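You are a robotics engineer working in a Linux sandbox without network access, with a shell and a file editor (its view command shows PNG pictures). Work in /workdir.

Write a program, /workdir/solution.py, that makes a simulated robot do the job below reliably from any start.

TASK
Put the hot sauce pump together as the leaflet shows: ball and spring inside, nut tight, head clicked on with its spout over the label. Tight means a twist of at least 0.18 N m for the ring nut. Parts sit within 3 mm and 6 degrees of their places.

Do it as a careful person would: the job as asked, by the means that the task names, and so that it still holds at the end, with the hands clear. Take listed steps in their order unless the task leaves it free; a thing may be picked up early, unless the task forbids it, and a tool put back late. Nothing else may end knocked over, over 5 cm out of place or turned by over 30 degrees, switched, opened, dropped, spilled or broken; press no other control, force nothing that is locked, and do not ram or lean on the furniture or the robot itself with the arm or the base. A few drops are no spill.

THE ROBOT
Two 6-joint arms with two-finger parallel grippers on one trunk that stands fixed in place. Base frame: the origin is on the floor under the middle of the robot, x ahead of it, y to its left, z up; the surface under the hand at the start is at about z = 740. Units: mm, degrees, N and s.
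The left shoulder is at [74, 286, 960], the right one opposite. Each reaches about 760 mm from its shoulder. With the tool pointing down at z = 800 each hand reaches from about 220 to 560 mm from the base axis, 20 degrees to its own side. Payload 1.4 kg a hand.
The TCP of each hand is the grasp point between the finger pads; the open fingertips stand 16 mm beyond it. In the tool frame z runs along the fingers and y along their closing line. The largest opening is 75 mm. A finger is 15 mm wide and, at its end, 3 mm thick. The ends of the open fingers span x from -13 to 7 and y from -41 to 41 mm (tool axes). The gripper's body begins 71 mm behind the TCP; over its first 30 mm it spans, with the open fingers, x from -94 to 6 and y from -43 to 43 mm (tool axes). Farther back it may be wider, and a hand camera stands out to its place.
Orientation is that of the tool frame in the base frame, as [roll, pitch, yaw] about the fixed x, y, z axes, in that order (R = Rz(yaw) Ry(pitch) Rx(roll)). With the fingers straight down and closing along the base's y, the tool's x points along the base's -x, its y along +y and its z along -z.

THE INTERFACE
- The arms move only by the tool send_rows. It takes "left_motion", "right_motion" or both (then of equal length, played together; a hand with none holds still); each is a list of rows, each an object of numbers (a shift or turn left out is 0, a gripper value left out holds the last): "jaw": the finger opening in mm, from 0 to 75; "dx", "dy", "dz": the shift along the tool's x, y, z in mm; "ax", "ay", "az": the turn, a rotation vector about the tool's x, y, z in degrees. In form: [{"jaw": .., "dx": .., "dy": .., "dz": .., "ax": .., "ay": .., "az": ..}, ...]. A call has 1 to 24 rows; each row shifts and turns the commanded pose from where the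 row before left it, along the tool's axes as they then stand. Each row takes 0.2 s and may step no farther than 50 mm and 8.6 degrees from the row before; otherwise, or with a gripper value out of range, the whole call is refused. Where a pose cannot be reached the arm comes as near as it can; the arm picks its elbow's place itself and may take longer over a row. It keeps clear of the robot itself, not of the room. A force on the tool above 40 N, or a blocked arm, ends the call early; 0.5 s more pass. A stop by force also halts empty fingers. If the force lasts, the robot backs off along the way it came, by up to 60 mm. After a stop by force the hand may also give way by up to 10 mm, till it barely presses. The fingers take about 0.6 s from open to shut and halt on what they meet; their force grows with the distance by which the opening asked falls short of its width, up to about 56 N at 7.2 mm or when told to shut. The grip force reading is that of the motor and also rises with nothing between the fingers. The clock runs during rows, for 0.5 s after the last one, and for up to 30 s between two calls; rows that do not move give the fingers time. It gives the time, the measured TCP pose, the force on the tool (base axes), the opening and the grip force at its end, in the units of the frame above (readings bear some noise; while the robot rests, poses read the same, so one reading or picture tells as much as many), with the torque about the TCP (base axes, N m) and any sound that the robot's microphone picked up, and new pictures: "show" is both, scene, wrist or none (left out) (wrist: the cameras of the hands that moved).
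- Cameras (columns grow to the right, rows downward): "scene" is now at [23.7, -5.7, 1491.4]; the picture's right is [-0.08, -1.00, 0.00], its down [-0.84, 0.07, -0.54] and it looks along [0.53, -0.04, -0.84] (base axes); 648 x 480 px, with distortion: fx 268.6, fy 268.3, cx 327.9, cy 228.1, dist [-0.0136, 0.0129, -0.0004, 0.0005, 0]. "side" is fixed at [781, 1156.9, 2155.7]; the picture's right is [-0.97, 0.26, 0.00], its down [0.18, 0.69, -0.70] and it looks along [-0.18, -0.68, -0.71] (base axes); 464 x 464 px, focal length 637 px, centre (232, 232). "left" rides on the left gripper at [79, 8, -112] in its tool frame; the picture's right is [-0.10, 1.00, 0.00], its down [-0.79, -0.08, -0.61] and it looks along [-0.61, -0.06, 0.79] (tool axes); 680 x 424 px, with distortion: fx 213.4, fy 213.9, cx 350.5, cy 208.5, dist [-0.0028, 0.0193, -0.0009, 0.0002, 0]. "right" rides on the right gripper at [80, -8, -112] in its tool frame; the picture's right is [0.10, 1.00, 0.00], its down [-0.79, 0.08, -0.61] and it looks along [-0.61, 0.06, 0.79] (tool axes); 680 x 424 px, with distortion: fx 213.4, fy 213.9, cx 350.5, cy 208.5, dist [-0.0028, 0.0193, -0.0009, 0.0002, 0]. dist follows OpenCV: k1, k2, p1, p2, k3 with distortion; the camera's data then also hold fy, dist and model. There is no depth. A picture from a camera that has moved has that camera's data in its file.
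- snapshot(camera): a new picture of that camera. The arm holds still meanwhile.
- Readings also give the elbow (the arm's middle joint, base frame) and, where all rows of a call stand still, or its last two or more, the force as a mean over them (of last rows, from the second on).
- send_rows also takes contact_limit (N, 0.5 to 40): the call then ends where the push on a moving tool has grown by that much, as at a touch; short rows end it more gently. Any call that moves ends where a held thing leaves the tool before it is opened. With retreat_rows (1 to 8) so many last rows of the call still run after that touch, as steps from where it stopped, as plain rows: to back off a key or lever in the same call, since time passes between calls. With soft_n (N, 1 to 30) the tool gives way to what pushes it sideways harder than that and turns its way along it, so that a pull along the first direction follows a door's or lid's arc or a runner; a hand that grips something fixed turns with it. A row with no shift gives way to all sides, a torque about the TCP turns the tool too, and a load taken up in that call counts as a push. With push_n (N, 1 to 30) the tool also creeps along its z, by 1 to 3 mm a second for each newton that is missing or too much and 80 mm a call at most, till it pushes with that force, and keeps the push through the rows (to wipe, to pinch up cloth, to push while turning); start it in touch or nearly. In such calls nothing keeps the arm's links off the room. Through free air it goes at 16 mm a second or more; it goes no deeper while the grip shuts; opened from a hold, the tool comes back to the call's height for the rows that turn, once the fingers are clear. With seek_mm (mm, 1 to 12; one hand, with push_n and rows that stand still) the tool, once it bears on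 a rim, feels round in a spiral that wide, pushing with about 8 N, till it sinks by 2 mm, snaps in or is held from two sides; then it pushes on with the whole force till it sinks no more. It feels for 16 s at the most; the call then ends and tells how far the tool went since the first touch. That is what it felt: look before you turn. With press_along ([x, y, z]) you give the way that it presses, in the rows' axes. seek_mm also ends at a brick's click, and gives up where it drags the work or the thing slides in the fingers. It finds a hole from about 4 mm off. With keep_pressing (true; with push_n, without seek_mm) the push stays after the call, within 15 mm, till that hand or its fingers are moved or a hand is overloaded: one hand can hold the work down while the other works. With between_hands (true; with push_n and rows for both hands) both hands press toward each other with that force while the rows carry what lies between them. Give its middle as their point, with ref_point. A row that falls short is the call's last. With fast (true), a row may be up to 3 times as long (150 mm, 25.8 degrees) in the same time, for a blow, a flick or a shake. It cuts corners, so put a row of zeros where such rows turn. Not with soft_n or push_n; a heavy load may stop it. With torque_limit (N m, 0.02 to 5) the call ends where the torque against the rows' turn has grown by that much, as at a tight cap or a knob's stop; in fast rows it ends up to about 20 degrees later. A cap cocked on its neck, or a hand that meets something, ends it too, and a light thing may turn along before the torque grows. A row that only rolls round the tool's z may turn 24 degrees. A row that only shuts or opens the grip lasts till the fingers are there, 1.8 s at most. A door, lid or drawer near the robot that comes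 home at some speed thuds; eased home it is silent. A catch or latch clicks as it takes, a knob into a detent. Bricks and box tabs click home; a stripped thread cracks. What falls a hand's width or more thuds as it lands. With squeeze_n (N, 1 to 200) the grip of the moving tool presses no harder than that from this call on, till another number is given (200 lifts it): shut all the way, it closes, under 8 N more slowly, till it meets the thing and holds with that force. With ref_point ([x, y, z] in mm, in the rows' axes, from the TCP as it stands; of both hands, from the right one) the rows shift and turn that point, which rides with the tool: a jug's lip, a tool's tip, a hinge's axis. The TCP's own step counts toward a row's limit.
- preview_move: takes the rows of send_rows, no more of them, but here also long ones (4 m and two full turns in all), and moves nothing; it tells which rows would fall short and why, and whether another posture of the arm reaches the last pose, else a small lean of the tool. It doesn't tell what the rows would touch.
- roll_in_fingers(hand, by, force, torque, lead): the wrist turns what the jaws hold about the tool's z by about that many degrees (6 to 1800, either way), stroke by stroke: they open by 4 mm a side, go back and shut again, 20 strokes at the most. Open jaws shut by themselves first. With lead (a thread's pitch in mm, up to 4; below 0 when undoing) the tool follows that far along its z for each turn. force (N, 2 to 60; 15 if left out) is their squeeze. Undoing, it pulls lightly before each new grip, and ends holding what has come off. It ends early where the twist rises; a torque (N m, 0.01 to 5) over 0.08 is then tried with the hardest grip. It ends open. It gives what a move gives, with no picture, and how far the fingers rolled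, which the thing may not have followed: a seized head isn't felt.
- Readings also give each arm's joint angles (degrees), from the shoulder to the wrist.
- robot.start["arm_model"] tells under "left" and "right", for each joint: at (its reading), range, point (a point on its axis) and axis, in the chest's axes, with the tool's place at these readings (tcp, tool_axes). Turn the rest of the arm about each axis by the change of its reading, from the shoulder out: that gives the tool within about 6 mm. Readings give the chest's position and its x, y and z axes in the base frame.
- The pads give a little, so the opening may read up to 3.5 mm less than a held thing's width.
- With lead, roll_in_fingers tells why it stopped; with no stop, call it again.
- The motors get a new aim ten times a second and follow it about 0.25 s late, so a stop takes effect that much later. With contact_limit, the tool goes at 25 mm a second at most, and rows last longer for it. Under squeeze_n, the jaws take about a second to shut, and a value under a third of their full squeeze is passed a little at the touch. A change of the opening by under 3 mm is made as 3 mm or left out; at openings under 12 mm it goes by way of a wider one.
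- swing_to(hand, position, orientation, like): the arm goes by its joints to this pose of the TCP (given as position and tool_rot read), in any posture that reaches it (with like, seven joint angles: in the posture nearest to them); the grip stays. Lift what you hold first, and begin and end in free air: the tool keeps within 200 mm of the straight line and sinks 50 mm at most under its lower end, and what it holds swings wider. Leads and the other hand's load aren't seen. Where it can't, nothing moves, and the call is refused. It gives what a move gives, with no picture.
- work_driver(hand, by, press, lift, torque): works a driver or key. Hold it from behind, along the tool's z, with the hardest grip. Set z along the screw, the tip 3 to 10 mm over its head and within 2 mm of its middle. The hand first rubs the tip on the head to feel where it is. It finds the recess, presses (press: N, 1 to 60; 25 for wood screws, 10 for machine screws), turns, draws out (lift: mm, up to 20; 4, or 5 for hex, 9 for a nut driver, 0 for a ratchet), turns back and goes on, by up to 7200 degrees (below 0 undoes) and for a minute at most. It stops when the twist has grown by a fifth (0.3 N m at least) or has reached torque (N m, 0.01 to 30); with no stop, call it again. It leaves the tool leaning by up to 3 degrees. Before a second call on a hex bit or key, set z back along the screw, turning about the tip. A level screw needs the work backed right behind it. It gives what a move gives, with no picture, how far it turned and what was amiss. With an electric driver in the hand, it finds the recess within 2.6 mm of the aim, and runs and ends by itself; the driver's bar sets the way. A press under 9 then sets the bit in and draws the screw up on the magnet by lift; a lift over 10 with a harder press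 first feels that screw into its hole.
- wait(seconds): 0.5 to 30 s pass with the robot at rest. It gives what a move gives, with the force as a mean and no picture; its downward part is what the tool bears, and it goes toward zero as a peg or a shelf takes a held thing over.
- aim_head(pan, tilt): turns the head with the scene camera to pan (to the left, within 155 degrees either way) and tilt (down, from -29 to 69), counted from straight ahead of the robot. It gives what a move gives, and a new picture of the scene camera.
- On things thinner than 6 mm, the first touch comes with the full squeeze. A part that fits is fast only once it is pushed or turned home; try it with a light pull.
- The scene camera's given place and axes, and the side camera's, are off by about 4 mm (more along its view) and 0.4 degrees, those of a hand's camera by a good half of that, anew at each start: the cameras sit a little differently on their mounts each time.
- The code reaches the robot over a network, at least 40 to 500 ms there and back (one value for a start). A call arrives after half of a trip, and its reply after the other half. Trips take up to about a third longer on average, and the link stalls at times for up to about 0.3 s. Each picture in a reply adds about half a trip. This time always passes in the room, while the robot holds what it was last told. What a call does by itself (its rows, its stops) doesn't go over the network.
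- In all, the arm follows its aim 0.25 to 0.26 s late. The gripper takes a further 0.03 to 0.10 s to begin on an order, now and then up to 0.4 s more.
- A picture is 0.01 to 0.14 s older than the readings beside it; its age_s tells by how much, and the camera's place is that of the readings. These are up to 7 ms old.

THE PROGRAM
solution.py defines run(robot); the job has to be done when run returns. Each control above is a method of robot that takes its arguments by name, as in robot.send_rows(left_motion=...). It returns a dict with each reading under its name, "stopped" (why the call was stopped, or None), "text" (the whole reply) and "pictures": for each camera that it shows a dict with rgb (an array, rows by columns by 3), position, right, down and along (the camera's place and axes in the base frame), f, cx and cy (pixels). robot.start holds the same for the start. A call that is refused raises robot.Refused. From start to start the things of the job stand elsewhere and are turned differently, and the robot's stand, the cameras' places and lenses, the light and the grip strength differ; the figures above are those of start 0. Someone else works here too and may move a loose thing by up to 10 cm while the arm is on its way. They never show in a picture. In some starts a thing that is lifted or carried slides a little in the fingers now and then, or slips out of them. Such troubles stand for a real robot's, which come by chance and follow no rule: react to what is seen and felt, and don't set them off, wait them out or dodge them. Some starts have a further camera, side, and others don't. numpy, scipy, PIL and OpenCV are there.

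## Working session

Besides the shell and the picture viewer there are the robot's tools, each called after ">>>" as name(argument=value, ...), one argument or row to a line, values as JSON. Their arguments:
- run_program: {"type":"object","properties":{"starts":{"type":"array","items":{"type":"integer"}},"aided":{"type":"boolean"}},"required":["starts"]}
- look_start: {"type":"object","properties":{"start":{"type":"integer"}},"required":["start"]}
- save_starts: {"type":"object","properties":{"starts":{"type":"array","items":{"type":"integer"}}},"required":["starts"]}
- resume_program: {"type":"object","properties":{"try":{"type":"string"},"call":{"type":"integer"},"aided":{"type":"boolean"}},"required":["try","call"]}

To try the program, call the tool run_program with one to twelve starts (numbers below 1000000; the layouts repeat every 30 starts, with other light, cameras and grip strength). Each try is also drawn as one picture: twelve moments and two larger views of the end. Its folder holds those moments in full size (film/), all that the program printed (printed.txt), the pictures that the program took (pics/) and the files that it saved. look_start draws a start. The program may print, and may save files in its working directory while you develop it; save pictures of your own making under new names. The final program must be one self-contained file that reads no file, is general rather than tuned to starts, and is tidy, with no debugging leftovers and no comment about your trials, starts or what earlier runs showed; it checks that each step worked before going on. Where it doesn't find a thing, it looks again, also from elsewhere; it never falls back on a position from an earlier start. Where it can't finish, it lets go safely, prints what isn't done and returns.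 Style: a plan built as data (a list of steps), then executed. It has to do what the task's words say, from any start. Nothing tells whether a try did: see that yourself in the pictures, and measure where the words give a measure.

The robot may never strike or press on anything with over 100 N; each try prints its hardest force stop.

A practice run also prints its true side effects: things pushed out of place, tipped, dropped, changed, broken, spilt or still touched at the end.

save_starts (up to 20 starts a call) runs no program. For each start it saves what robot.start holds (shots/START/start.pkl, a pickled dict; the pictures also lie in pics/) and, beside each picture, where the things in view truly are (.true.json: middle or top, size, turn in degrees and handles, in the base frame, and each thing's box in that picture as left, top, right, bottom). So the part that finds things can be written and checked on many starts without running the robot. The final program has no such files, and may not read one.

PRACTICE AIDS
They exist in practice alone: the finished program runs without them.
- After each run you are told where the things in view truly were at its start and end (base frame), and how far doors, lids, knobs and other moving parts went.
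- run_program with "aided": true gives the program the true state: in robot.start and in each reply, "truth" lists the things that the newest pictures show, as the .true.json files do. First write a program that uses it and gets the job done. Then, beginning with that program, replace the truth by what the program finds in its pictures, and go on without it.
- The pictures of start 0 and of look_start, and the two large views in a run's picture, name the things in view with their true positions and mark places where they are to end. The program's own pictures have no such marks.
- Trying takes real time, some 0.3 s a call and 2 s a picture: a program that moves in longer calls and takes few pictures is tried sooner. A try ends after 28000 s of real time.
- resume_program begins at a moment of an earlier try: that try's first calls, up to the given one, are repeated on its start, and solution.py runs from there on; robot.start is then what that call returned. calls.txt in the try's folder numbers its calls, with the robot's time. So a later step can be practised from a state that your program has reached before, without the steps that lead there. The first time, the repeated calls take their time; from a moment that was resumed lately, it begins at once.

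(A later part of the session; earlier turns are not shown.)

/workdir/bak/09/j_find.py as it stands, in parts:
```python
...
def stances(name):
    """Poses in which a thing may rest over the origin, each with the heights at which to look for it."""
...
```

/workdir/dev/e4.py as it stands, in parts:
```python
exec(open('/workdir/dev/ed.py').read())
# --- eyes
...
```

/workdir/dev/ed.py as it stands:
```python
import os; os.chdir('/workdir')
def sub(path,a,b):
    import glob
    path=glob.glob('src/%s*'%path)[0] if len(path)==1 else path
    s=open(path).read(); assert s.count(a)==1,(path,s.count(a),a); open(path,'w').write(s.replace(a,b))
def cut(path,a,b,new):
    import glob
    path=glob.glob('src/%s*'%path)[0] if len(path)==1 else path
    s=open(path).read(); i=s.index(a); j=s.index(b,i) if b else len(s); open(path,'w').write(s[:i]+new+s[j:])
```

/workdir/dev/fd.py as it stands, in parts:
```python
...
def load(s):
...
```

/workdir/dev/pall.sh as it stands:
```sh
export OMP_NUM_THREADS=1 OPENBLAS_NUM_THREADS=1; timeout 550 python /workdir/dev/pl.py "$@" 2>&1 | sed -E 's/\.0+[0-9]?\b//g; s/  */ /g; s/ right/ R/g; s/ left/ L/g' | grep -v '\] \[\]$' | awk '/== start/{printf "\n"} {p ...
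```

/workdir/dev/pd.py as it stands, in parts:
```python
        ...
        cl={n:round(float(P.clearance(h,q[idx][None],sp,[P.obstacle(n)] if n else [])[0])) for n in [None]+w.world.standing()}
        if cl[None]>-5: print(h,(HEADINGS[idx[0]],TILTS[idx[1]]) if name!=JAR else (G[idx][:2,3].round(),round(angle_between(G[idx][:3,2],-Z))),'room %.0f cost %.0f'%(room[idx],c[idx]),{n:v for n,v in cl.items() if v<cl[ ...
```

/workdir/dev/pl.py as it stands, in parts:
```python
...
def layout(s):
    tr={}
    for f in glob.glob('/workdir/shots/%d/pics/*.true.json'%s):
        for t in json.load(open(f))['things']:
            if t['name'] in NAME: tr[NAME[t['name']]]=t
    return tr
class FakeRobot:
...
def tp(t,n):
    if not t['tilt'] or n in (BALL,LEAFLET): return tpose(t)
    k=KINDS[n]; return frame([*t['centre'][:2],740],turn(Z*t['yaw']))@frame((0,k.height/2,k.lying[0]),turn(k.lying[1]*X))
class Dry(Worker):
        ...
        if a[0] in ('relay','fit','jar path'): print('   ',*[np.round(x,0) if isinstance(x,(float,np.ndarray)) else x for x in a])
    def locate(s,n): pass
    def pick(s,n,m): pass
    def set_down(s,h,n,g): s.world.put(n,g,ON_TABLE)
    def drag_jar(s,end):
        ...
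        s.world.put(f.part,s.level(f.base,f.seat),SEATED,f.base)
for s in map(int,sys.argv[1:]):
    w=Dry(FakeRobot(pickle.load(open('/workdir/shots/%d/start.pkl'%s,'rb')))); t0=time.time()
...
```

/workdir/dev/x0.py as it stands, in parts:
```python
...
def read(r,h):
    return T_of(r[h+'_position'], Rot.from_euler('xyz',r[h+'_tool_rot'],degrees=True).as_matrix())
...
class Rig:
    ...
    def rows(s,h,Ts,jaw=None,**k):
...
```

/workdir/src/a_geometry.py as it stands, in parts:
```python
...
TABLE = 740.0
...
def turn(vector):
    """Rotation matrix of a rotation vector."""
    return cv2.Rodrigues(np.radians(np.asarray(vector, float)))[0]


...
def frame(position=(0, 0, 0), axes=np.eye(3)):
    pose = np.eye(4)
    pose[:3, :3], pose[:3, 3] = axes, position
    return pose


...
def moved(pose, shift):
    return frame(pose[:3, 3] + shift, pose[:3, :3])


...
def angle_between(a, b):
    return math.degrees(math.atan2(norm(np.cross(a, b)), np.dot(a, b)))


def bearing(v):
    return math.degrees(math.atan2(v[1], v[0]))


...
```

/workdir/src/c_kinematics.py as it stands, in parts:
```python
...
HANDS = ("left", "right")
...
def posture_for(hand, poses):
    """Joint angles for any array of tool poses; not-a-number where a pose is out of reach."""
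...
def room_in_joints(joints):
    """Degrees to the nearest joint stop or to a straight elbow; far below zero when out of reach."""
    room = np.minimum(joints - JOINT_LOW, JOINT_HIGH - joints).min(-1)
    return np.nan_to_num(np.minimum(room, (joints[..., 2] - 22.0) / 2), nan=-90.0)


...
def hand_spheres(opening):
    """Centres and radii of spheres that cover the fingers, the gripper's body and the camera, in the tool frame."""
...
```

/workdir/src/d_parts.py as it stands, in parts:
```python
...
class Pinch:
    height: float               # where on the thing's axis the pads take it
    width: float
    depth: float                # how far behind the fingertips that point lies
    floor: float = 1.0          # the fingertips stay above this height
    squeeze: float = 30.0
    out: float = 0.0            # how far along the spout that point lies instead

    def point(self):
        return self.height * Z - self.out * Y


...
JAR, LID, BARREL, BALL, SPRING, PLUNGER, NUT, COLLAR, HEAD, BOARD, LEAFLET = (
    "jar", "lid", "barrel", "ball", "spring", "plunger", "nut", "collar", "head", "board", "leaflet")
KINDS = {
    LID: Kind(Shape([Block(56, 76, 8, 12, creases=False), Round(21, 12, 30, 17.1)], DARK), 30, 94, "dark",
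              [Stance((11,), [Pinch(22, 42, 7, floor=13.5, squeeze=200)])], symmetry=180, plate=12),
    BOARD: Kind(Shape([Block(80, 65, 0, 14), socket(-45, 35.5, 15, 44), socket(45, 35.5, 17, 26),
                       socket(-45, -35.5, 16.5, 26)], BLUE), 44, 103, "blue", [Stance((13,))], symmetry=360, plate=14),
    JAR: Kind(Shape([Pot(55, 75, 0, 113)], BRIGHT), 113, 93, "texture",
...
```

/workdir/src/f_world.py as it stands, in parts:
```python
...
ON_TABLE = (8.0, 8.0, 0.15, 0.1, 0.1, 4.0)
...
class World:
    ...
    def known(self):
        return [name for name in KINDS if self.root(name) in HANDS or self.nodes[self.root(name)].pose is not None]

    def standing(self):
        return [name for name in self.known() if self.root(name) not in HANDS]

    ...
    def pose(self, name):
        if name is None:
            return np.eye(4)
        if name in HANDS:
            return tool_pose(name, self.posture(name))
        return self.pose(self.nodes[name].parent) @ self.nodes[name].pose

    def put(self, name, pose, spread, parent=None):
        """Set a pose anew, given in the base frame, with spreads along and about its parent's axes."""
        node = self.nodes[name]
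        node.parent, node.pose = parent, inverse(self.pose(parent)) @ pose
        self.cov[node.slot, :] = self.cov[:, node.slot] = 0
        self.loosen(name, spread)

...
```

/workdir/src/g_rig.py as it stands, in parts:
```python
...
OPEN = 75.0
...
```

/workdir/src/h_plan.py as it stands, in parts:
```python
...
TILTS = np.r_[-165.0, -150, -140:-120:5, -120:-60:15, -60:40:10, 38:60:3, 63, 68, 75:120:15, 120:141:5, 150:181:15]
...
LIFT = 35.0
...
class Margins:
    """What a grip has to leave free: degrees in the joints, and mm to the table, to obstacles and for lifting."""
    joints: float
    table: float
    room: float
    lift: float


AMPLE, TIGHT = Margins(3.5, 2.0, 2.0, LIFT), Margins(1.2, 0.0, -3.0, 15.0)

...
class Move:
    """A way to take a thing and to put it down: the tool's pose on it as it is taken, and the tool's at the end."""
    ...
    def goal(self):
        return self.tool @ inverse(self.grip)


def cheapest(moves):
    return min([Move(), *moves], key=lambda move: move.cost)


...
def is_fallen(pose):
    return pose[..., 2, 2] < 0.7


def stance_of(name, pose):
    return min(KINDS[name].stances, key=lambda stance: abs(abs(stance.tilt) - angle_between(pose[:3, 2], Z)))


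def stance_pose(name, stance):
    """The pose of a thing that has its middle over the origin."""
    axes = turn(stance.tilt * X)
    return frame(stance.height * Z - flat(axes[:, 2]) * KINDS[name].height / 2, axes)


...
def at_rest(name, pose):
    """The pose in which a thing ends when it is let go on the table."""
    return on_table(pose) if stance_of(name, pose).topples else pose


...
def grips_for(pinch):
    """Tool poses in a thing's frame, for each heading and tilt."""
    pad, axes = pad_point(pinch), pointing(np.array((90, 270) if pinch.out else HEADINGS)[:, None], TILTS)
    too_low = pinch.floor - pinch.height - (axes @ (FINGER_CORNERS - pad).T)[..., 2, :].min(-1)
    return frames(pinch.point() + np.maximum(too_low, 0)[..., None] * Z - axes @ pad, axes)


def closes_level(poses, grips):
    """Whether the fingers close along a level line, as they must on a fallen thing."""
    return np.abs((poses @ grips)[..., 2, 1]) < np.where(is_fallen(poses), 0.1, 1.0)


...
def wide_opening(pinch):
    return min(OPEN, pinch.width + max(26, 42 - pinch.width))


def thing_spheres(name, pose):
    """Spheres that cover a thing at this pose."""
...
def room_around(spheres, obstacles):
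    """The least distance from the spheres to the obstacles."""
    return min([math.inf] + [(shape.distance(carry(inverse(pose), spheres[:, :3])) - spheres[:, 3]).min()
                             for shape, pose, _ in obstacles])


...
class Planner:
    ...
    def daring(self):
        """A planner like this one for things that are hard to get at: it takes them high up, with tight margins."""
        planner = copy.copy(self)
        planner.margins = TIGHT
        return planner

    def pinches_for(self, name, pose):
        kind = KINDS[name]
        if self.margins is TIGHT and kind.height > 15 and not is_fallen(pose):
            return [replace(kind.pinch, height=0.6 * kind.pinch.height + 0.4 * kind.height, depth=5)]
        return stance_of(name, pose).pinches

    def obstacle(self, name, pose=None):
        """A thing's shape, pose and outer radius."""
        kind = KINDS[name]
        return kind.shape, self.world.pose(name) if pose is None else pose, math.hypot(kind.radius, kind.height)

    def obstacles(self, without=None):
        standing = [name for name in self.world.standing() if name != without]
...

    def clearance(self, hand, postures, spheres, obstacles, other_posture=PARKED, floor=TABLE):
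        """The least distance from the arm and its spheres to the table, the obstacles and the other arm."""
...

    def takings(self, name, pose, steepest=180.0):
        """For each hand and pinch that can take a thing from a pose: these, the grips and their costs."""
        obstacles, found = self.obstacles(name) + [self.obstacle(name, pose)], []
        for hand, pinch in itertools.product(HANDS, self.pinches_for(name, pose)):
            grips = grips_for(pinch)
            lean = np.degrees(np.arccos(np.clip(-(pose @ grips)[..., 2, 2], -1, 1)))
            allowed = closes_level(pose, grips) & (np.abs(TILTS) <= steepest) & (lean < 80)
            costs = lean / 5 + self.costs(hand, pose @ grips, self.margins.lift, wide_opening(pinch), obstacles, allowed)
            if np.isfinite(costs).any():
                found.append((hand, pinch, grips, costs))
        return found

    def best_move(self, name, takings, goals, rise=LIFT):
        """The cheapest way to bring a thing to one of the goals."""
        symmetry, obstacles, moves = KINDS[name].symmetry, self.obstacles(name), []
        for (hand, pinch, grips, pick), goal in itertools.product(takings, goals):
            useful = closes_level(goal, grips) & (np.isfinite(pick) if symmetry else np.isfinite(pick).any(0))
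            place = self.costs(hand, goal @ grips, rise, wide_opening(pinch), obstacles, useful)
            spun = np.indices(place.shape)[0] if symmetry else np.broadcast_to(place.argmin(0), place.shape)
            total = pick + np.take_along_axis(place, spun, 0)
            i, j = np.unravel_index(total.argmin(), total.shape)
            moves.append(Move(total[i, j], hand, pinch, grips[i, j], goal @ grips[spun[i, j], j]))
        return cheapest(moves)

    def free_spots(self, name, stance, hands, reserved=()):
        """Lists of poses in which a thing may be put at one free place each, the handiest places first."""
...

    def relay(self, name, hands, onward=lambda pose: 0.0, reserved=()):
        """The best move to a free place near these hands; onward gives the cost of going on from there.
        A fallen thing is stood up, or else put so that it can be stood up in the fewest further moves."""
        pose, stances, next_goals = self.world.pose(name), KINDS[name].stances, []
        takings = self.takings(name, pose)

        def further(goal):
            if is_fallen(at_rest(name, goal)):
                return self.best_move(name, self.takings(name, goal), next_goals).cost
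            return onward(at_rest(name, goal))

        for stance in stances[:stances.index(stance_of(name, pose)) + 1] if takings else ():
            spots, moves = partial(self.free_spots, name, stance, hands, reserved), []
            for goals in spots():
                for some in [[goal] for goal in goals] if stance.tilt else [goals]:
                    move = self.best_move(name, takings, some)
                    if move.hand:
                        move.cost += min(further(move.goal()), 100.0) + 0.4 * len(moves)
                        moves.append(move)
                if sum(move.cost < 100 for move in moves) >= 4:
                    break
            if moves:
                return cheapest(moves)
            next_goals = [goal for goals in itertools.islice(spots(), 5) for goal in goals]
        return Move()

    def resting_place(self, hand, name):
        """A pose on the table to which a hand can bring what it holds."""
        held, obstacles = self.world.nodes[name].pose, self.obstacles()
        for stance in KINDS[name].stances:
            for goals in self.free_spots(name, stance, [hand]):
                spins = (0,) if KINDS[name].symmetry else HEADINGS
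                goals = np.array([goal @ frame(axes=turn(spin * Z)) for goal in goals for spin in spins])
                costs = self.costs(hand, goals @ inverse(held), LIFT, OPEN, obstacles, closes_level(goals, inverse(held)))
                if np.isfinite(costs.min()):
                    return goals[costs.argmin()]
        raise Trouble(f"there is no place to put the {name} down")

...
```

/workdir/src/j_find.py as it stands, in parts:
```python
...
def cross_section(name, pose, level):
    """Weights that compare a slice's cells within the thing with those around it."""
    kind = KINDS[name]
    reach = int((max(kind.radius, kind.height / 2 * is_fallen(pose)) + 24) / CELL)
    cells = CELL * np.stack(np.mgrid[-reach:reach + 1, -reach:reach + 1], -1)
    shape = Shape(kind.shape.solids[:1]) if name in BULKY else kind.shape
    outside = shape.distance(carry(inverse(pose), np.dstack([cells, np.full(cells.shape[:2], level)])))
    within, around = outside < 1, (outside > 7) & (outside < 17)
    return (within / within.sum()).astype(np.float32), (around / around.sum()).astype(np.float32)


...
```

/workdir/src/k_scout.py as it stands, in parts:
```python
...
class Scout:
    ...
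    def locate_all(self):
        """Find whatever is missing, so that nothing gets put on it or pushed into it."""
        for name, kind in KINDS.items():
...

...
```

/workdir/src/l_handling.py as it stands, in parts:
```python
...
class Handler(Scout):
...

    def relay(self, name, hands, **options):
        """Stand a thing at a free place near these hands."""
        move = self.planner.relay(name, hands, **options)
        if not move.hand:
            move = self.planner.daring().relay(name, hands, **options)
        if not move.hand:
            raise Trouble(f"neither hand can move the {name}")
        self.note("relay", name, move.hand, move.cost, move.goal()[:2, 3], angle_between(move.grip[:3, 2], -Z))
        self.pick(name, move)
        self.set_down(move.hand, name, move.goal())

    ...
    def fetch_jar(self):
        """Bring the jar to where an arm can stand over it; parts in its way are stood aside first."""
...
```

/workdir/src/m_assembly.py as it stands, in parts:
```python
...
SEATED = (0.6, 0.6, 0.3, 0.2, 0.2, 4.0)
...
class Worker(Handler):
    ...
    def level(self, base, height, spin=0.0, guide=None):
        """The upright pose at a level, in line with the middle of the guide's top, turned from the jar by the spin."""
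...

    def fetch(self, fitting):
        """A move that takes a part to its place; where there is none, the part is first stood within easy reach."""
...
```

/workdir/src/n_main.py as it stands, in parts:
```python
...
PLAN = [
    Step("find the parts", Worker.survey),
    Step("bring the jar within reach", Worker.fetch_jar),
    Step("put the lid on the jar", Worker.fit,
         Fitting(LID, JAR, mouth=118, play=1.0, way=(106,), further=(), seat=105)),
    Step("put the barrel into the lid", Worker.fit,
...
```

```bash
cd /workdir && ls shots | sort -n | tr '\n' ' '; python - <<'E'
exec(open('/workdir/dev/ed.py').read())
sub('dev/pl.py',"k=KINDS[n]; return frame([*t['centre'][:2],740],turn(Z*t['yaw']))@frame((0,k.height/2,k.lying[0]),turn(k.lying[1]*X))","k=KINDS[n]; return frame([*t['centre'][:2],740],turn(Z*t['yaw']))@stance_pose(n,k.stances[1])")
sub('dev/pl.py',"def set_down(s,h,n,g): s.world.put(n,g,ON_TABLE)","def set_down(s,h,n,g): s.world.put(n,at_rest(n,g),ON_TABLE)")
sub('dev/pl.py',"    def locate(s,n): pass","    def locate(s,n): pass\n    def locate_all(s): pass")
sub('dev/pl.py',"for s in map(int,sys.argv[1:]):","for s in map(int,sys.argv[1:] if sys.argv[0].endswith('pl.py') else []):")
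E
(bash dev/pall.sh $(seq 0 14) > v/p0.txt & bash dev/pall.sh $(seq 15 29) > v/p1.txt; wait); cat v/p0.txt v/p1.txt
```

```text
0 1 2 3 4 5 6 7 8 9 10 11 12 13 14 15 16 17 18 19 20 21 22 23 24 25 26 27 28 29 
== start 0 [456. -98.] | drag R 5 [ 12. -74.] 0 [306. -53.] | relay barrel R 39 [ 370. -450.] 41 | relay plunger R 39 [ 400. -240.] 44 | time 2 |
== start 1 [563. 145.] | P [[563, 145], [308, 55]] ['lid', 'nut'] | relay lid L 15 [340. 300.] 0 | P [[563, 145], [308, 55]] ['nut'] | relay nut R 16 [ 280. -120.] 0 | drag L 8 [-54. 47.] 15 [308. 55.] | relay head L 41 [370. 360.] 30 | time 4 |
== start 2 [568. 6.] | drag L 10 [-5. 74.] 30 [403. 231.] | relay ball R 34 [280. 30.] 0 | relay spring R 28 [280. 60.] 0 | relay plunger R 28 [280. 30.] 0 | relay nut R 35 [280. 60.] 0 | time 5 |
== start 3 [ 403. -108.] | drag R 5 [-54. -45.] 0 [313. -48.] | relay spring R 36 [ 370. -210.] 30 | time 1 |
== start 4 [ 346. -123.] | relay barrel L 41 [250. 0.] 41 | relay head L 38 [250. 60.] 0 | time 2 |
== start 5 [409. -84.] | drag R 5 [ 12. -74.] 0 [319. -54.] | relay lid R 48 [370. 180.] 38 | time 1 |
== start 6 [538. -7.] | P [[538, -7], [298, -7], [298, -52]] ['plunger'] | relay plunger R 13 [ 370. -360.] 0 | drag R 9 [ 3. -74.] 15 [298. -7.] | relay nut R 41 [ 370. -330.] 30 | time 2 |
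== start 7 [633. -53.] | P [[633, -53], [633, -23], [288, -23]] ['barrel', 'ball'] | relay barrel R 13 [ 340. -210.] 0 | P [[633, -53], [633, -23], [288, -23]] ['ball'] | relay ball R 18 [ 340. -420.] 0 | drag L 13 [ -3. -74.] 55 [633. -23.] | drag L 22 [ 54. -36.] 45 [288. -23.] | relay lid L 44 [400. 330.] 44 | relay nut R 42 [ 370. -420.] 38 | time 3 |
== start 8 [ 437. -117.] | drag R 7 [ -9. -74.] 0 [302. -87.] | relay collar R 54 [ 400. -240.] 47 | relay head L 49 [ 370. -270.] 50 | time 2 |
== start 9 [ 505. -163.] | P [[505, -163], [505, 47], [310, 47]] ['lid'] | relay lid L 17 [400. 270.] 0 | drag R 12 [54. 10.] 30 [505. 47.] | drag L 8 [ 18. -74.] 15 [310. 47.] | time 3 |
== start 10 [554. -85.] | P [[554, -85], [299, -55]] ['collar', 'plunger', 'spring'] | relay collar L 20 [280. 120.] 0 | P [[554, -85], [299, -55]] ['plunger', 'spring'] | relay plunger R 50 [ 310. -380.] 105 | P [[554, -85], [299, -55]] ['spring'] | relay spring L 13 [340. 360.] 0 | drag R 11 [25. 74.] 15 [299. -55.] | relay plunger R 44 [ 340. -450.] 68 | relay head L 43 [370. 180.] 20 | time 7 |
== start 11 [ 489. -141.] | P [[489, -141], [294, -66]] ['collar', 'barrel'] | relay collar R 20 [ 340. -270.] 0 | P [[489, -141], [294, -66]] ['barrel'] | relay barrel L 15 [340. 150.] 10 | drag R 8 [-35. 74.] 15 [294. -66.] | relay spring R 34 [ 370. -390.] 30 | time 3 |
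== start 12 [470. -50.] | P [[470, -50], [305, -50]] ['spring'] | relay spring R 46 [ 340. -430.] 90 | drag R 6 [ 12. -74.] 0 [305. -50.] | relay spring R 45 [ 400. -450.] 53 | relay plunger R 39 [370. 180.] 38 | relay nut R 43 [ 340. -450.] 30 | time 5 |
== start 13 [ 477. -133.] | P [[477, -133], [312, -58]] ['lid'] | relay lid L 18 [370. 180.] 0 | drag R 7 [54. 45.] 0 [312. -58.] | relay head L 44 [400. 270.] 30 | time 3 |
== start 14 [472. -49.] | drag R 6 [ 12. -74.] 0 [307. -64.] | relay spring R 46 [ 370. -420.] 50 | relay nut R 44 [370. 180.] 38 | time 2 |

== start 15 [554. 117.] | P [[554, 117], [314, 57]] ['head'] | relay head L 14 [340. 270.] 0 | drag L 6 [ 54. -47.] 15 [314. 57.] | time 2 |
== start 16 [545. -61.] | P [[545, -61], [320, 44]] ['lid', 'spring'] | relay lid L 17 [370. 300.] 0 | P [[545, -61], [320, 44]] ['spring'] | relay spring R 35 [ 370. -450.] 50 | drag R 6 [ 25. -74.] 15 [320. 44.] | time 2 |
== start 17 [511. -22.] | P [[511, -22], [301, 68]] ['head'] | relay head L 14 [370. 300.] 0 | drag R 9 [-54. 11.] 15 [301. 68.] | time 3 |
== start 18 [ 471. -140.] | P [[471, -140], [306, -50]] ['spring'] | relay spring L 16 [310. 150.] 0 | drag R 7 [ -9. -74.] 0 [306. -50.] | relay lid L 46 [370. 360.] 30 | relay barrel R 38 [ 370. -180.] 38 | time 3 |
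== start 19 [462. -58.] | P [[462, -58], [297, 47]] ['collar'] | relay collar L 20 [370. 240.] 0 | drag L 8 [-54. -47.] 15 [297. 47.] | relay nut R 42 [ 280. -150.] 30 | relay head L 41 [400. 240.] 38 | time 4 |
== start 20 [584. 60.] | P [[584, 60], [314, 45]] ['collar', 'barrel'] | relay collar L 21 [340. 240.] 0 | P [[584, 60], [314, 45]] ['barrel'] | relay barrel R 15 [ 340. -180.] 10 | drag L 8 [-54. 47.] 15 [314. 45.] | relay plunger R 37 [ 370. -210.] 30 | relay head L 42 [400. 300.] 41 | time 3 |
== start 21 [573. 64.] | P [[573, 64], [288, 64]] ['collar', 'barrel'] | relay collar L 17 [370. 270.] 0 | P [[573, 64], [288, 64]] ['barrel'] | relay barrel R 20 [ 370. -420.] 30 | drag L 13 [-35. 74.] 15 [288. 64.] | time 2 |
== start 22 [ 513. -154.] | P [[513, -154], [288, -64]] ['barrel'] | relay barrel R 13 [ 370. -330.] 0 | drag R 9 [-54. 26.] 15 [288. -64.] | relay collar R 49 [ 400. -270.] 38 | relay head R 40 [ 400. -270.] 41 | time 2 |
== start 23 [521. -1.] | P [[521, -1], [311, 44]] ['collar'] | relay collar R 19 [ 280. -120.] 0 | drag R 7 [ 25. -74.] 15 [311. 44.] | time 2 |
== start 24 [572. -94.] | P [[572, -94], [572, 41], [302, 41]] ['lid'] | relay lid L 16 [370. 330.] 0 | drag L 10 [-7. 74.] 45 [572. 41.] | drag L 13 [ 6. 74.] 30 [302. 56.] | relay plunger R 48 [ 310. -410.] 90 | relay plunger R 47 [ 310. -450.] 68 | time 6 |
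== start 25 [481. 117.] | drag L 6 [-9. 74.] 0 [301. 57.] | relay lid L 46 [370. 330.] 41 | relay spring L 45 [ 370. -210.] 53 | relay head L 37 [400. 270.] 30 | time 3 |
== start 26 [585. 15.] | P [[585, 15], [315, 45]] ['lid'] | relay lid L 17 [310. 360.] 0 | drag L 13 [54. 5.] 30 [315. 45.] | time 2 |
== start 27 [552. -27.] | P [[552, -27], [312, -57]] ['lid', 'collar'] | relay lid L 16 [340. 180.] 0 | P [[552, -27], [312, -57]] ['collar'] | relay collar L 20 [340. 330.] 0 | drag R 9 [-35. 74.] 15 [312. -57.] | time 3 |
== start 28 [ 520. -145.] | P [[520, -145], [310, 50]] ['lid'] | relay lid L 19 [370. 330.] 20 | drag R 8 [ -9. -74.] 0 [310. 50.] | time 2 |
== start 29 [719. -1.] | P [[719, -1], [719, 59], [299, 59]] ['lid', 'head', 'barrel', 'ball'] | relay lid L 22 [400. 330.] 30 | P [[719, -1], [719, 59], [299, 59]] ['head', 'barrel', 'ball'] | relay head L 20 [ 340. -180.] 20 | P [[719, -1], [719, 59], [299, 59]] ['barrel', 'ball'] | relay barrel L 16 [310. 240.] 10 | P [[719, -1], [719, 59], [299, 59]] ['ball'] | relay ball L 44 [ 340. -300.] 50 | drag L 18 [14. 74.] 65 [719. 59.] | drag L 26 [-7. 74.] 55 [404. 59.] | drag L 6 [-54. 1.] 0 [299. 59.] | time 4 |
```

```bash
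cd /workdir && cat dev/mc.py; echo ------; cat dev/mc2.py; echo ------; cat dev/mc3.py
```

```text
# mc.py : share of displaced things that no grip can take
src=open('/workdir/dev/pl.py').read(); exec(src[:src.index('for s in map')])
rng=np.random.default_rng(0); cases=[]
order=[s.fitting.part for s in PLAN if s.fitting]
for s in range(30):
    w=Dry(FakeRobot(pickle.load(open('/workdir/shots/%d/start.pkl'%s,'rb')))); W=w.world
    for n,t in layout(s).items(): W.put(n,tp(t,n),ON_TABLE)
    for n in order:
        if n not in W.known(): continue
        p0=W.pose(n); k=0
        while k<12:
            p=moved(p0,rng.uniform(50,100)*toward(rng.uniform(0,360)))
            if p0[2,3]>750 and not is_fallen(p0): p=moved(p,-14*Z)
            k+=.2
            sp=thing_spheres(n,p)
            if room_around(sp,w.planner.obstacles(n))<8 or (sp[:,0]-sp[:,3]).min()<195: continue
            k+=.8; W2=copy.deepcopy(W); W2.put(n,p,ON_TABLE); cases.append((s,n,W2))
        W.forget(n)
        if n==LID: W.put(JAR,frame((305,0,740)),ON_TABLE)
pickle.dump(cases,open('/workdir/dev/mc.pkl','wb')); print(len(cases))
------
exec(open('/workdir/dev/base.py').read())
cases=pickle.load(open('/workdir/dev/mc.pkl','rb')); bad=[]
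def can(pl,name,pinch=None):
    pose=pl.world.pose(name); kind=KINDS[name]; pinch=pinch or (kind.side_pinch if is_fallen(pose) else kind.pinch); G=pose@grips_for(pinch)
    lean=np.degrees(np.arccos(np.clip(-G[...,2,2],-1,1))); ok=(np.abs(G[...,2,1])<(.1 if is_fallen(pose) else 1))&(lean<80)
    for h in sorted(HANDS,key=lambda h:reach_to(h,pose[:3,3])):
        if np.isfinite(pl.costs(h,G,LIFT,wide_opening(pinch),pl.obstacles(name)+[pl.obstacle(name)],ok)).any(): return True
    return False
if __name__=='__main__':
  for s,n,W in cases:
    if not can(Planner(W),n):
        p=W.pose(n); bad.append((s,n,W)); print(s,n,p[:3,3].round(),'L'*int(is_fallen(p)),'reach',round(min(reach_to(h,p[:3,3]) for h in HANDS)))
  print(len(bad),len(cases)); pickle.dump(bad,open('/workdir/dev/mcbad.pkl','wb'))
------
__name__='x'; exec(open('/workdir/dev/mc2.py').read())
from dataclasses import replace
bad=[b for b in pickle.load(open('/workdir/dev/mcbad.pkl','rb')) if KINDS[JAR].shape.solids[0].half_x and (Block(55,75,0,113).distance(carry(inverse(b[2].pose(JAR)),b[2].pose(b[1])[None,:3,3]+5*Z))>0).all()]
bad.append((82,HEAD,shot('031:82',229)[2]))
TILTS=np.r_[-135.0:-60:15, -60:0:10, 0:40:10, 38:76:2.5, 90:136:15]
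def costs(self, hand, tools, rise, opening, obstacles, allowed=True):
    variants = [tools, frames(tools[..., :3, 3] + 15 * Z, tools[..., :3, :3])]
    variants += [tools @ frame(-back * Z) for back in (HOVER / 2, HOVER)]
    postures = posture_for(hand, np.stack(variants, -3)); room = room_in_joints(postures).min(-1); cost = np.full(room.shape, np.inf)
    able = (room > 0.5) & allowed
    if able.any():
        spheres = hand_spheres(opening); spheres[spheres[:, 2] > 5, 3] -= 4
        above = self.clearance(hand, postures[able][:, 0], spheres, [])
        clear = self.clearance(hand, postures[able], spheres, obstacles, floor=-math.inf)
        cost[able]=np.where((clear.min(-1)>-3)&(above>-1),1,np.inf)
    return cost
Planner.costs=costs
for s,n,W in bad:
    k=KINDS[n]; p=W.pose(n); pin=k.side_pinch if is_fallen(p) else k.pinch
    hi=pin if is_fallen(p) else replace(pin,height=pin.height+.4*(k.height-pin.height),depth=min(pin.depth,5))
    print(s,n,p[:3,3].round(),'L'*int(is_fallen(p)),round(min(reach_to(h,p[:3,3]) for h in HANDS)),can(Planner(W),n),can(Planner(W),n,hi))
```

```bash
cd /workdir && cat > dev/mf.py <<'E'
# mf.py k N : fallen things at random places, dry
import sys; A=sys.argv[1:]; sys.argv=['x']
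exec(open('/workdir/dev/pl.py').read())
import io,contextlib
fits=[s.fitting for s in PLAN if s.fitting]
for s in range(int(A[0]),30,int(A[1])):
    rng=np.random.default_rng(s)
    w=Dry(FakeRobot(pickle.load(open('/workdir/shots/%d/start.pkl'%s,'rb')))); W=w.world
    for n,t in layout(s).items(): W.put(n,tp(t,n),ON_TABLE)
    with contextlib.redirect_stdout(io.StringIO()): w.fetch_jar()
    for f in fits:
        n=f.part
        if n not in W.known(): continue
        for st in KINDS[n].stances[1:]:
            if st.topples or (len(A)>2 and n not in A[2:]): continue
            while 1:
                p=frame((rng.uniform(235,520),rng.uniform(-380,380),740),turn(rng.uniform(0,360)*Z))@stance_pose(n,st); sp=thing_spheres(n,p)
                if room_around(sp,w.planner.obstacles(n))>8 and (sp[:,0]-sp[:,3]).min()>200: break
            keep=copy.deepcopy(W.nodes); W.put(n,p,ON_TABLE); out=io.StringIO(); t0=time.time()
            with contextlib.redirect_stdout(out):
                try: w.fetch(f); r='ok '
                except Trouble as e: r='BAD'; print(e)
            print(r,s,n,st.tilt,p[:2,3].round(),'room %.0f'%room_around(sp,w.planner.obstacles(n)),'%.0fs'%(time.time()-t0),re.sub(r'\s+',' ',out.getvalue().replace('relay '+n,'|')).replace('.0','').replace('. ',' '),flush=True)
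            W.nodes=keep
        W.put(n,w.level(f.base,f.seat),SEATED,f.base)
E
export OMP_NUM_THREADS=1 OPENBLAS_NUM_THREADS=1; (timeout 560 python dev/mf.py 0 2 > v/m0.txt 2>&1 & timeout 560 python dev/mf.py 1 2 > v/m1.txt 2>&1; wait); cat v/m0.txt v/m1.txt > v/m.txt; grep -c '^ok' v/m.txt; grep -v '^ok' v/m.txt | cut -c1-200; grep -E 'head|nut 180' v/m.txt | grep '^ok' | head -24 | cut -c1-200
```

```text
120
BAD 2 collar 90 [299. 289.] room 28 0s neither hand can move the collar 
BAD 2 head 177 [477. 109.] room 47 476s  | left 117 [280 59.] 180 | right 115 [280 59.] 180 | right 115 [280 59.] 180 | right 115 [280 59.] 180 | right 115 [280 59.] 180 | right 115 [280 59.] 180 the 
BAD 3 nut 90 [368.  65.] room 20 0s neither hand can move the nut 
BAD 23 nut 90 [243. -38.] room 19 0s neither hand can move the nut 
BAD 23 nut 180 [346.  31.] room 10 1s neither hand can move the nut 
ok  0 nut 180 [410. -88.] room 10 2s  | right 69 [ 365 -309.] 140 | right 49 [ 370 -300.] 50 
ok  0 head 177 [374. 297.] room 183 11s  | left 70 [370 241.] 180 | left 71 [364 250.] 135 
ok  2 nut 180 [ 433. -299.] room 9 3s  | right 69 [315 21.] 140 | left 49 [280 120.] 40 
ok  4 nut 180 [286.  83.] room 91 3s  | right 66 [ 335 -459.] 135 | right 49 [ 340 -450.] 50 
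ok  1 nut 180 [ 364. -278.] room 22 2s  | right 63 [ 370 -350.] 130 | right 49 [ 400 -390.] 47 
ok  1 head 177 [509. 170.] room 119 13s  | left 69 [370 211.] 180 | left 68 [364 280.] 135 
ok  3 nut 180 [ 508. -164.] room 34 4s  | right 63 [ 370 -320.] 135 | right 48 [ 370 -300.] 50 
ok  3 head 177 [ 512. -154.] room 34 2s  | right 63 [ 364 -280.] 135 
ok  5 nut 180 [476. -82.] room 54 2s  | left 67 [365 159.] 140 | right 50 [370 240.] 50 
ok  5 head 177 [428. 281.] room 152 13s  | left 68 [400 301.] 180 | left 74 [310 131.] 135 
ok  7 nut 180 [412. 372.] room 141 2s  | left 57 [370 370.] 135 | left 48 [400 330.] 44 
ok  7 head 177 [496.  97.] room 123 13s  | left 66 [370 181.] 180 | left 65 [364 250.] 135 
ok  9 nut 180 [ 459. -140.] room 45 3s  | right 67 [ 315 -219.] 130 | right 52 [ 340 -210.] 50 
ok  9 head 177 [458. 371.] room 268 15s  | left 78 [400 331.] 180 | left 77 [364 280.] 135 
ok  11 nut 180 [460. 129.] room 67 3s  | left 68 [365 159.] 140 | right 55 [340 150.] 50 
ok  11 head 177 [335.  70.] room 29 14s  | left 72 [370 181.] 180 | left 72 [310 131.] 135 
ok  13 nut 180 [467.  -2.] room 63 2s  | left 64 [365 189.] 140 | right 51 [370 270.] 50 
ok  13 head 177 [445. 375.] room 243 10s  | left 68 [370 359.] 180 | left 70 [310 131.] 135 
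ok  15 nut 180 [494. -25.] room 33 3s  | left 64 [ 305 -141.] 140 | right 50 [ 280 -120.] 50 
ok  15 head 177 [ 305. -107.] room 38 16s  | left 69 [280 -91.] 180 | right 69 [ 250 -161.] 135 
ok  17 nut 180 [497. 239.] room 13 1s  | left 65 [ 375 -141.] 135 | right 51 [ 310 -120.] 40 
ok  17 head 177 [335. 373.] room 134 17s  | left 85 [370 301.] 180 | left 79 [364 250.] 135 
ok  19 nut 180 [412. -51.] room 33 3s  | left 73 [ 345 -141.] 140 | right 53 [ 310 -120.] 40 
ok  19 head 177 [456.  29.] room 63 12s  | left 69 [370 211.] 180 | left 69 [364 280.] 135 
```

```bash
cd /workdir && python - <<'E'
exec(open('/workdir/dev/ed.py').read())
sub('d','''    out: float = 0.0            # how far along the spout that point lies instead
''','''    out: float = 0.0            # how far along the spout that point lies instead
    gape: float = 1.0           # the share of the usual room that the open fingers leave round it
''')
sub('h','''    return min(OPEN, pinch.width + max(26, 42 - pinch.width))''','''    return min(OPEN, pinch.width + pinch.gape * max(26, 42 - pinch.width))''')
sub('h','''        kind = KINDS[name]
        if self.margins is TIGHT and kind.height > 15 and not is_fallen(pose):
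            return [replace(kind.pinch, height=0.6 * kind.pinch.height + 0.4 * kind.height, depth=5)]
        return stance_of(name, pose).pinches
''','''        kind, pinches = KINDS[name], stance_of(name, pose).pinches
        if self.margins is TIGHT and kind.height > 15 and not is_fallen(pose):
            pinches = [replace(kind.pinch, height=0.6 * kind.pinch.height + 0.4 * kind.height, depth=5)]
        return [replace(pinch, gape=self.margins.gape) for pinch in pinches]
''')
sub('h','''    """What a grip has to leave free: degrees in the joints, and mm to the table, to obstacles and for lifting."""
    joints: float
    table: float
    room: float
    lift: float
''','''    """What a grip has to leave free: degrees in the joints, and mm to the table, to obstacles and for lifting."""
    joints: float
    table: float
    room: float
    lift: float
    gape: float
''')
sub('h','Margins(3.5, 2.0, 2.0, LIFT), Margins(1.2, 0.0, -3.0, 15.0)','Margins(3.5, 2.0, 2.0, LIFT, 1.0), Margins(1.2, 0.0, -3.0, 15.0, 0.5)')
sub('h','spots, moves = partial(self.free_spots, name, stance, hands, reserved), []','spots, moves = partial(self.free_spots, name, stance, HANDS if stance.tilt else hands, reserved), []')
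E
cat > dev/why.py <<'E'
# why.py layout name x y [tilt]: reasons per grip, using the state that mf.py saved
import sys; A=sys.argv[1:]; sys.argv=['x']
exec(open('/workdir/dev/pl.py').read())
for s,n,W in pickle.load(open(A[0],'rb')):
    P=Planner(W).daring(); pose=W.pose(n); print(s,n,pose[:3,3].round(),'axis',pose[:3,2].round(2),'jar',W.pose(JAR)[:2,3].round(),round(bearing(W.pose(JAR)[:3,0])),'takings',len(P.takings(n,pose)))
    for h in HANDS:
      for pinch in P.pinches_for(n,pose):
        G=grips_for(pinch); T=pose@G; q=posture_for(h,T); room=room_in_joints(q); sp=hand_spheres(wide_opening(pinch)); sp[sp[:,2]>5,3]-=4
        ok=(room>1.2)&closes_level(pose,G)&(T[...,2,2]<-.17); rows=[]
        for idx in map(tuple,np.argwhere(ok)):
            cl={m:round(float(P.clearance(h,q[idx][None],sp,[P.obstacle(m)] if m else [])[0])) for m in [None]+W.standing()}
            rows.append((min(cl.values()),min(cl,key=cl.get),round(angle_between(T[idx][:3,2],-Z))))
        print('  ',h,sorted(rows,key=lambda r:-r[0])[:3])
E
python - <<'E'
exec(open('/workdir/dev/ed.py').read())
sub('dev/mf.py',"r='BAD'; print(e)","r='BAD'; print(e); BAD.append((s,n,copy.deepcopy(W))); pickle.dump(BAD,open('/workdir/v/bad%s.pkl'%A[0],'wb'))")
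sub('dev/mf.py',"import io,contextlib","import io,contextlib; BAD=[]")
E
export OMP_NUM_THREADS=1 OPENBLAS_NUM_THREADS=1; (timeout 560 python dev/mf.py 0 2 > v/m0.txt 2>&1 & timeout 560 python dev/mf.py 1 2 > v/m1.txt 2>&1; wait); cat v/m0.txt v/m1.txt > v/m.txt; grep -c '^ok' v/m.txt; grep -v '^ok' v/m.txt | cut -c1-200; python dev/why.py v/bad0.pkl; python dev/why.py v/bad1.pkl
```

```text
128
BAD 2 collar 90 [299. 289.] room 28 0s neither hand can move the collar 
BAD 2 head 177 [477. 109.] room 47 449s  | left 117 [280 59.] 180 | right 115 [280 59.] 180 | right 115 [280 59.] 180 | right 115 [280 59.] 180 | right 115 [280 59.] 180 | right 115 [280 59.] 180 the 
BAD 23 nut 90 [243. -38.] room 19 0s neither hand can move the nut 
BAD 23 nut 180 [346.  31.] room 10 1s neither hand can move the nut 
2 collar [299. 289. 752.] axis [-0.9   0.43  0.  ] jar [403. 231.] 32 takings 0
   left [(7, 'collar', 40), (7, 'collar', 40), (7, 'collar', 40)]
   right []
2 head [280.  59. 769.] axis [ 0.03  0.05 -1.  ] jar [403. 231.] 32 takings 4
   left [(8, None, 18), (8, None, 3), (8, None, 12)]
   left [(7, 'head', 44), (7, 'head', 49), (7, None, 54)]
   right [(8, None, 12), (7, None, 18), (7, 'head', 3)]
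   right [(7, 'head', 46), (7, 'head', 46), (7, 'head', 51)]
23 nut [243. -38. 765.] axis [0.95 0.32 0.  ] jar [311.  44.] -112 takings 0
   left [(7, 'nut', 45), (7, 'nut', 40), (7, 'nut', 35)]
   right [(3, 'lid', 50), (-2, 'lid', 50), (-2, 'lid', 45)]
23 nut [346.  31. 760.] axis [-0.  0. -1.] jar [311.  44.] -112 takings 0
   left [(-9, 'jar', 50), (-10, 'jar', 50), (-10, 'jar', 45)]
   right [(-9, 'jar', 50), (-10, 'jar', 50), (-10, 'jar', 50)]
```

```bash
cd /workdir && cat > dev/x3.py <<'E'
import sys; A=sys.argv[1:]; sys.argv=['x']
exec(open('/workdir/dev/pl.py').read())
B=pickle.load(open('v/bad0.pkl','rb'))+pickle.load(open('v/bad1.pkl','rb'))
for s,n,W in B[:1]+B[2:3]:
    P=Planner(W).daring(); pose=W.pose(n); h='left'; pinch=P.pinches_for(n,pose)[0]
    G=grips_for(pinch); T=pose@G; room=room_in_joints(posture_for(h,T)); ok=(room>1.2)&closes_level(pose,G)&(T[...,2,2]<-.17)
    sp=hand_spheres(wide_opening(pinch)); sp[sp[:,2]>5,3]-=4
    for t in T[ok]:
        V=np.array([t,moved(t,15*Z),t@frame(-22*Z),t@frame(-45*Z)]); q=posture_for(h,V)
        c=P.clearance(h,q,sp,P.obstacles(n)+[P.obstacle(n)],floor=-math.inf)
        if c[0]>-3: print(n,round(angle_between(t[:3,2],-Z)),room_in_joints(q).round(),c.round(),P.clearance(h,q[:1],sp,[]).round(),q[3].round())
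s,n,W=B[1]; P=Planner(W); tk=P.takings(n,W.pose(n)); st=KINDS[n].stances
for goals in P.free_spots(n,st[1],HANDS):
    out=[]
    for yaw in range(0,360,30):
        p=frame((340,-200,740),turn(yaw*Z))@stance_pose(n,st[2]); m=P.best_move(n,P.takings(n,p),goals); out.append(m.cost)
    print(goals[0][:2,3].round(),len(goals),np.round(out))
E
python dev/x3.py 2>&1 | head -70 | cut -c1-150
```

```text
[280.  49.] 6 [inf inf inf inf inf inf inf inf inf inf inf inf]
[310.  79.] 7 [inf inf inf inf inf inf inf inf inf inf inf inf]
[290. -36.] 5 [inf inf inf inf inf inf inf inf inf inf inf inf]
[280. 109.] 4 [inf inf inf inf inf inf inf inf inf inf inf inf]
[310.  19.] 9 [inf inf inf inf inf inf inf inf inf inf inf inf]
[250.  19.] 7 [inf inf inf inf inf inf inf inf inf inf inf inf]
[340.  49.] 10 [inf inf inf inf inf inf inf inf inf inf inf inf]
[250.  79.] 7 [48. inf inf inf inf inf inf inf inf inf inf 50.]
[250. -71.] 5 [inf inf inf inf inf inf inf inf inf inf inf inf]
[320. -66.] 6 [inf inf inf inf inf inf inf inf inf inf inf inf]
[350. -36.] 9 [inf inf inf inf inf inf inf inf inf inf inf inf]
[310. 139.] 4 [inf inf inf inf inf inf inf inf inf inf inf inf]
[340. 109.] 8 [inf inf inf inf inf inf inf inf inf inf inf inf]
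[380. -66.] 8 [inf inf inf inf inf inf inf inf inf inf inf inf]
[ 340. -431.] 9 [inf inf inf inf inf inf inf inf inf inf inf inf]
[280. 169.] 3 [inf inf inf inf inf inf inf inf inf inf inf inf]
[370.  19.] 10 [inf inf inf inf inf inf inf inf inf inf inf inf]
[250. 139.] 4 [41. inf inf inf inf inf inf inf inf inf inf 43.]
[351. -90.] 7 [inf inf inf inf inf inf inf inf inf inf inf inf]
[ 370. -461.] 11 [inf inf inf inf inf inf inf inf inf inf inf inf]
[ 310. -461.] 9 [inf inf inf inf inf inf inf inf inf inf inf inf]
[291. -90.] 4 [inf inf inf inf inf inf inf inf inf inf inf inf]
[351. 360.] 8 [inf inf inf inf inf inf inf inf inf inf inf inf]
[370.  79.] 9 [inf inf inf inf inf inf inf inf inf inf inf inf]
[ 400. -431.] 10 [inf inf inf inf inf inf inf inf inf inf inf inf]
[ 370. -401.] 9 [inf inf inf inf inf inf inf inf inf inf inf inf]
[ 310. -401.] 5 [inf inf inf inf inf inf inf inf inf inf inf inf]
[ 280. -431.] 5 [inf inf inf inf inf inf inf inf inf inf inf inf]
[400.  49.] 9 [inf inf inf inf inf inf inf inf inf inf inf inf]
[410. -96.] 8 [inf inf inf inf inf inf inf inf inf inf inf inf]
[280. 349.] 5 [inf inf inf inf inf inf inf inf inf inf inf inf]
[ 260. -114.] 3 [inf inf inf inf inf inf inf inf inf inf inf inf]
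[ 430. -401.] 9 [inf inf inf inf inf inf inf inf inf inf inf inf]
[320. 336.] 5 [inf inf inf inf inf inf inf inf inf inf inf inf]
[406. -40.] 10 [inf inf inf inf inf inf inf inf inf inf inf inf]
[ 430. -461.] 12 [inf inf inf inf inf inf inf inf inf inf inf inf]
[ 340. -371.] 7 [inf inf inf inf inf inf inf inf inf inf inf inf]
[250. 199.] 4 [inf inf inf inf inf inf inf inf inf inf inf inf]
[ 250. -461.] 7 [inf inf inf inf inf inf inf inf inf inf inf inf]
[ 460. -371.] 10 [inf inf inf inf inf inf inf inf inf inf inf inf]
```

```bash
cd /workdir && python - <<'E'
exec(open('/workdir/dev/ed.py').read())
cut('h','    def takings(self','    def best_move','''    def takings(self, name, pose, steepest=180.0, anywhere=False):
        """For each hand and pinch that can take a thing from a pose, or from a like pose anywhere:
        these, the grips and their costs."""
        obstacles, found = self.obstacles(name) + [self.obstacle(name, pose)], []
        for hand, pinch in itertools.product(HANDS, self.pinches_for(name, pose)):
            grips = grips_for(pinch)
            lean = np.degrees(np.arccos(np.clip(-(pose @ grips)[..., 2, 2], -1, 1)))
            allowed = closes_level(pose, grips) & (np.abs(TILTS) <= steepest) & (lean < 80)
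            if anywhere:
                costs = np.where(allowed & (lean < 60), lean / 5, np.inf)
            else:
                costs = lean / 5 + self.costs(hand, pose @ grips, self.margins.lift, wide_opening(pinch), obstacles, allowed)
            if np.isfinite(costs).any():
                found.append((hand, pinch, grips, costs))
        return found

''')
cut('h','    def relay(self','    def resting_place','''    def relay(self, name, hands, onward=lambda pose: 0.0, reserved=()):
        """The best move to a free place near these hands; onward gives the cost of going on from there.
        A fallen thing is stood up, or else put so that it can be stood up in the fewest further moves."""
        pose, stances, tried, next_goals = self.world.pose(name), KINDS[name].stances, [], []
        takings = self.takings(name, pose)

        def further(goal):
            if is_fallen(at_rest(name, goal)):
                return self.best_move(name, self.takings(name, goal), next_goals).cost
            return onward(at_rest(name, goal))

        for stance in stances[:stances.index(stance_of(name, pose)) + 1] if takings else ():
            ideal, moves = self.takings(name, frame(TABLE * Z) @ stance_pose(name, stance), anywhere=True), []
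            next_goals = list(itertools.islice((goal for goal in tried if self.best_move(name, ideal, [goal]).hand), 30))
            tried = []
            for goals in self.free_spots(name, stance, HANDS if stance.tilt else hands, reserved):
                tried += goals
                for some in [[goal] for goal in goals] if stance.tilt else [goals]:
                    move = self.best_move(name, takings, some)
                    if move.hand:
                        move.cost += min(further(move.goal()), 100.0) + 0.4 * len(moves)
                        moves.append(move)
                if sum(move.cost < 100 for move in moves) >= 4:
                    break
            if moves:
                return cheapest(moves)
        return Move()

''')
E
grep -n partial src/*; export OMP_NUM_THREADS=1 OPENBLAS_NUM_THREADS=1; (timeout 560 python dev/mf.py 0 2 > v/m0.txt 2>&1 & timeout 560 python dev/mf.py 1 2 > v/m1.txt 2>&1; wait); cat v/m0.txt v/m1.txt > v/m.txt; grep -c '^ok' v/m.txt; grep -v '^ok' v/m.txt | cut -c1-200; grep head v/m.txt | cut -c1-200
```

```text
src/a_geometry.py:5:from functools import cached_property, partial
98
BAD 2 collar 90 [299. 289.] room 28 0s neither hand can move the collar 
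ok  0 head 177 [374. 297.] room 183 11s  | left 70 [370 241.] 180 | left 71 [364 250.] 135 
ok  2 head 177 [477. 109.] room 47 77s  | left 78 [280 -29.] 180 | left 71 [250 161.] 135 
ok  4 head 177 [384. 108.] room 155 14s  | left 61 [340 121.] 180 | left 64 [280 131.] 135 
ok  6 head 177 [ 270. -239.] room 80 85s  | right 83 [ 370 -389.] 180 | left 65 [364 250.] 135 
ok  8 head 177 [347.  88.] room 17 12s  | left 62 [310 91.] 180 | left 68 [280 131.] 135 
ok  1 head 177 [509. 170.] room 119 14s  | left 69 [370 211.] 180 | left 68 [364 280.] 135 
ok  3 head 177 [ 512. -154.] room 34 2s  | right 63 [ 364 -280.] 135 
ok  5 head 177 [428. 281.] room 152 14s  | left 68 [400 301.] 180 | left 74 [310 131.] 135 
ok  7 head 177 [496.  97.] room 123 15s  | left 66 [370 181.] 180 | left 65 [364 250.] 135 
ok  9 head 177 [458. 371.] room 268 16s  | left 78 [400 331.] 180 | left 77 [364 280.] 135 
ok  11 head 177 [335.  70.] room 29 15s  | left 71 [370 181.] 180 | left 72 [310 131.] 135 
ok  13 head 177 [445. 375.] room 243 10s  | left 68 [370 359.] 180 | left 70 [310 131.] 135 
ok  15 head 177 [ 305. -107.] room 38 17s  | left 64 [280 -91.] 180 | right 69 [ 250 -161.] 135 
```

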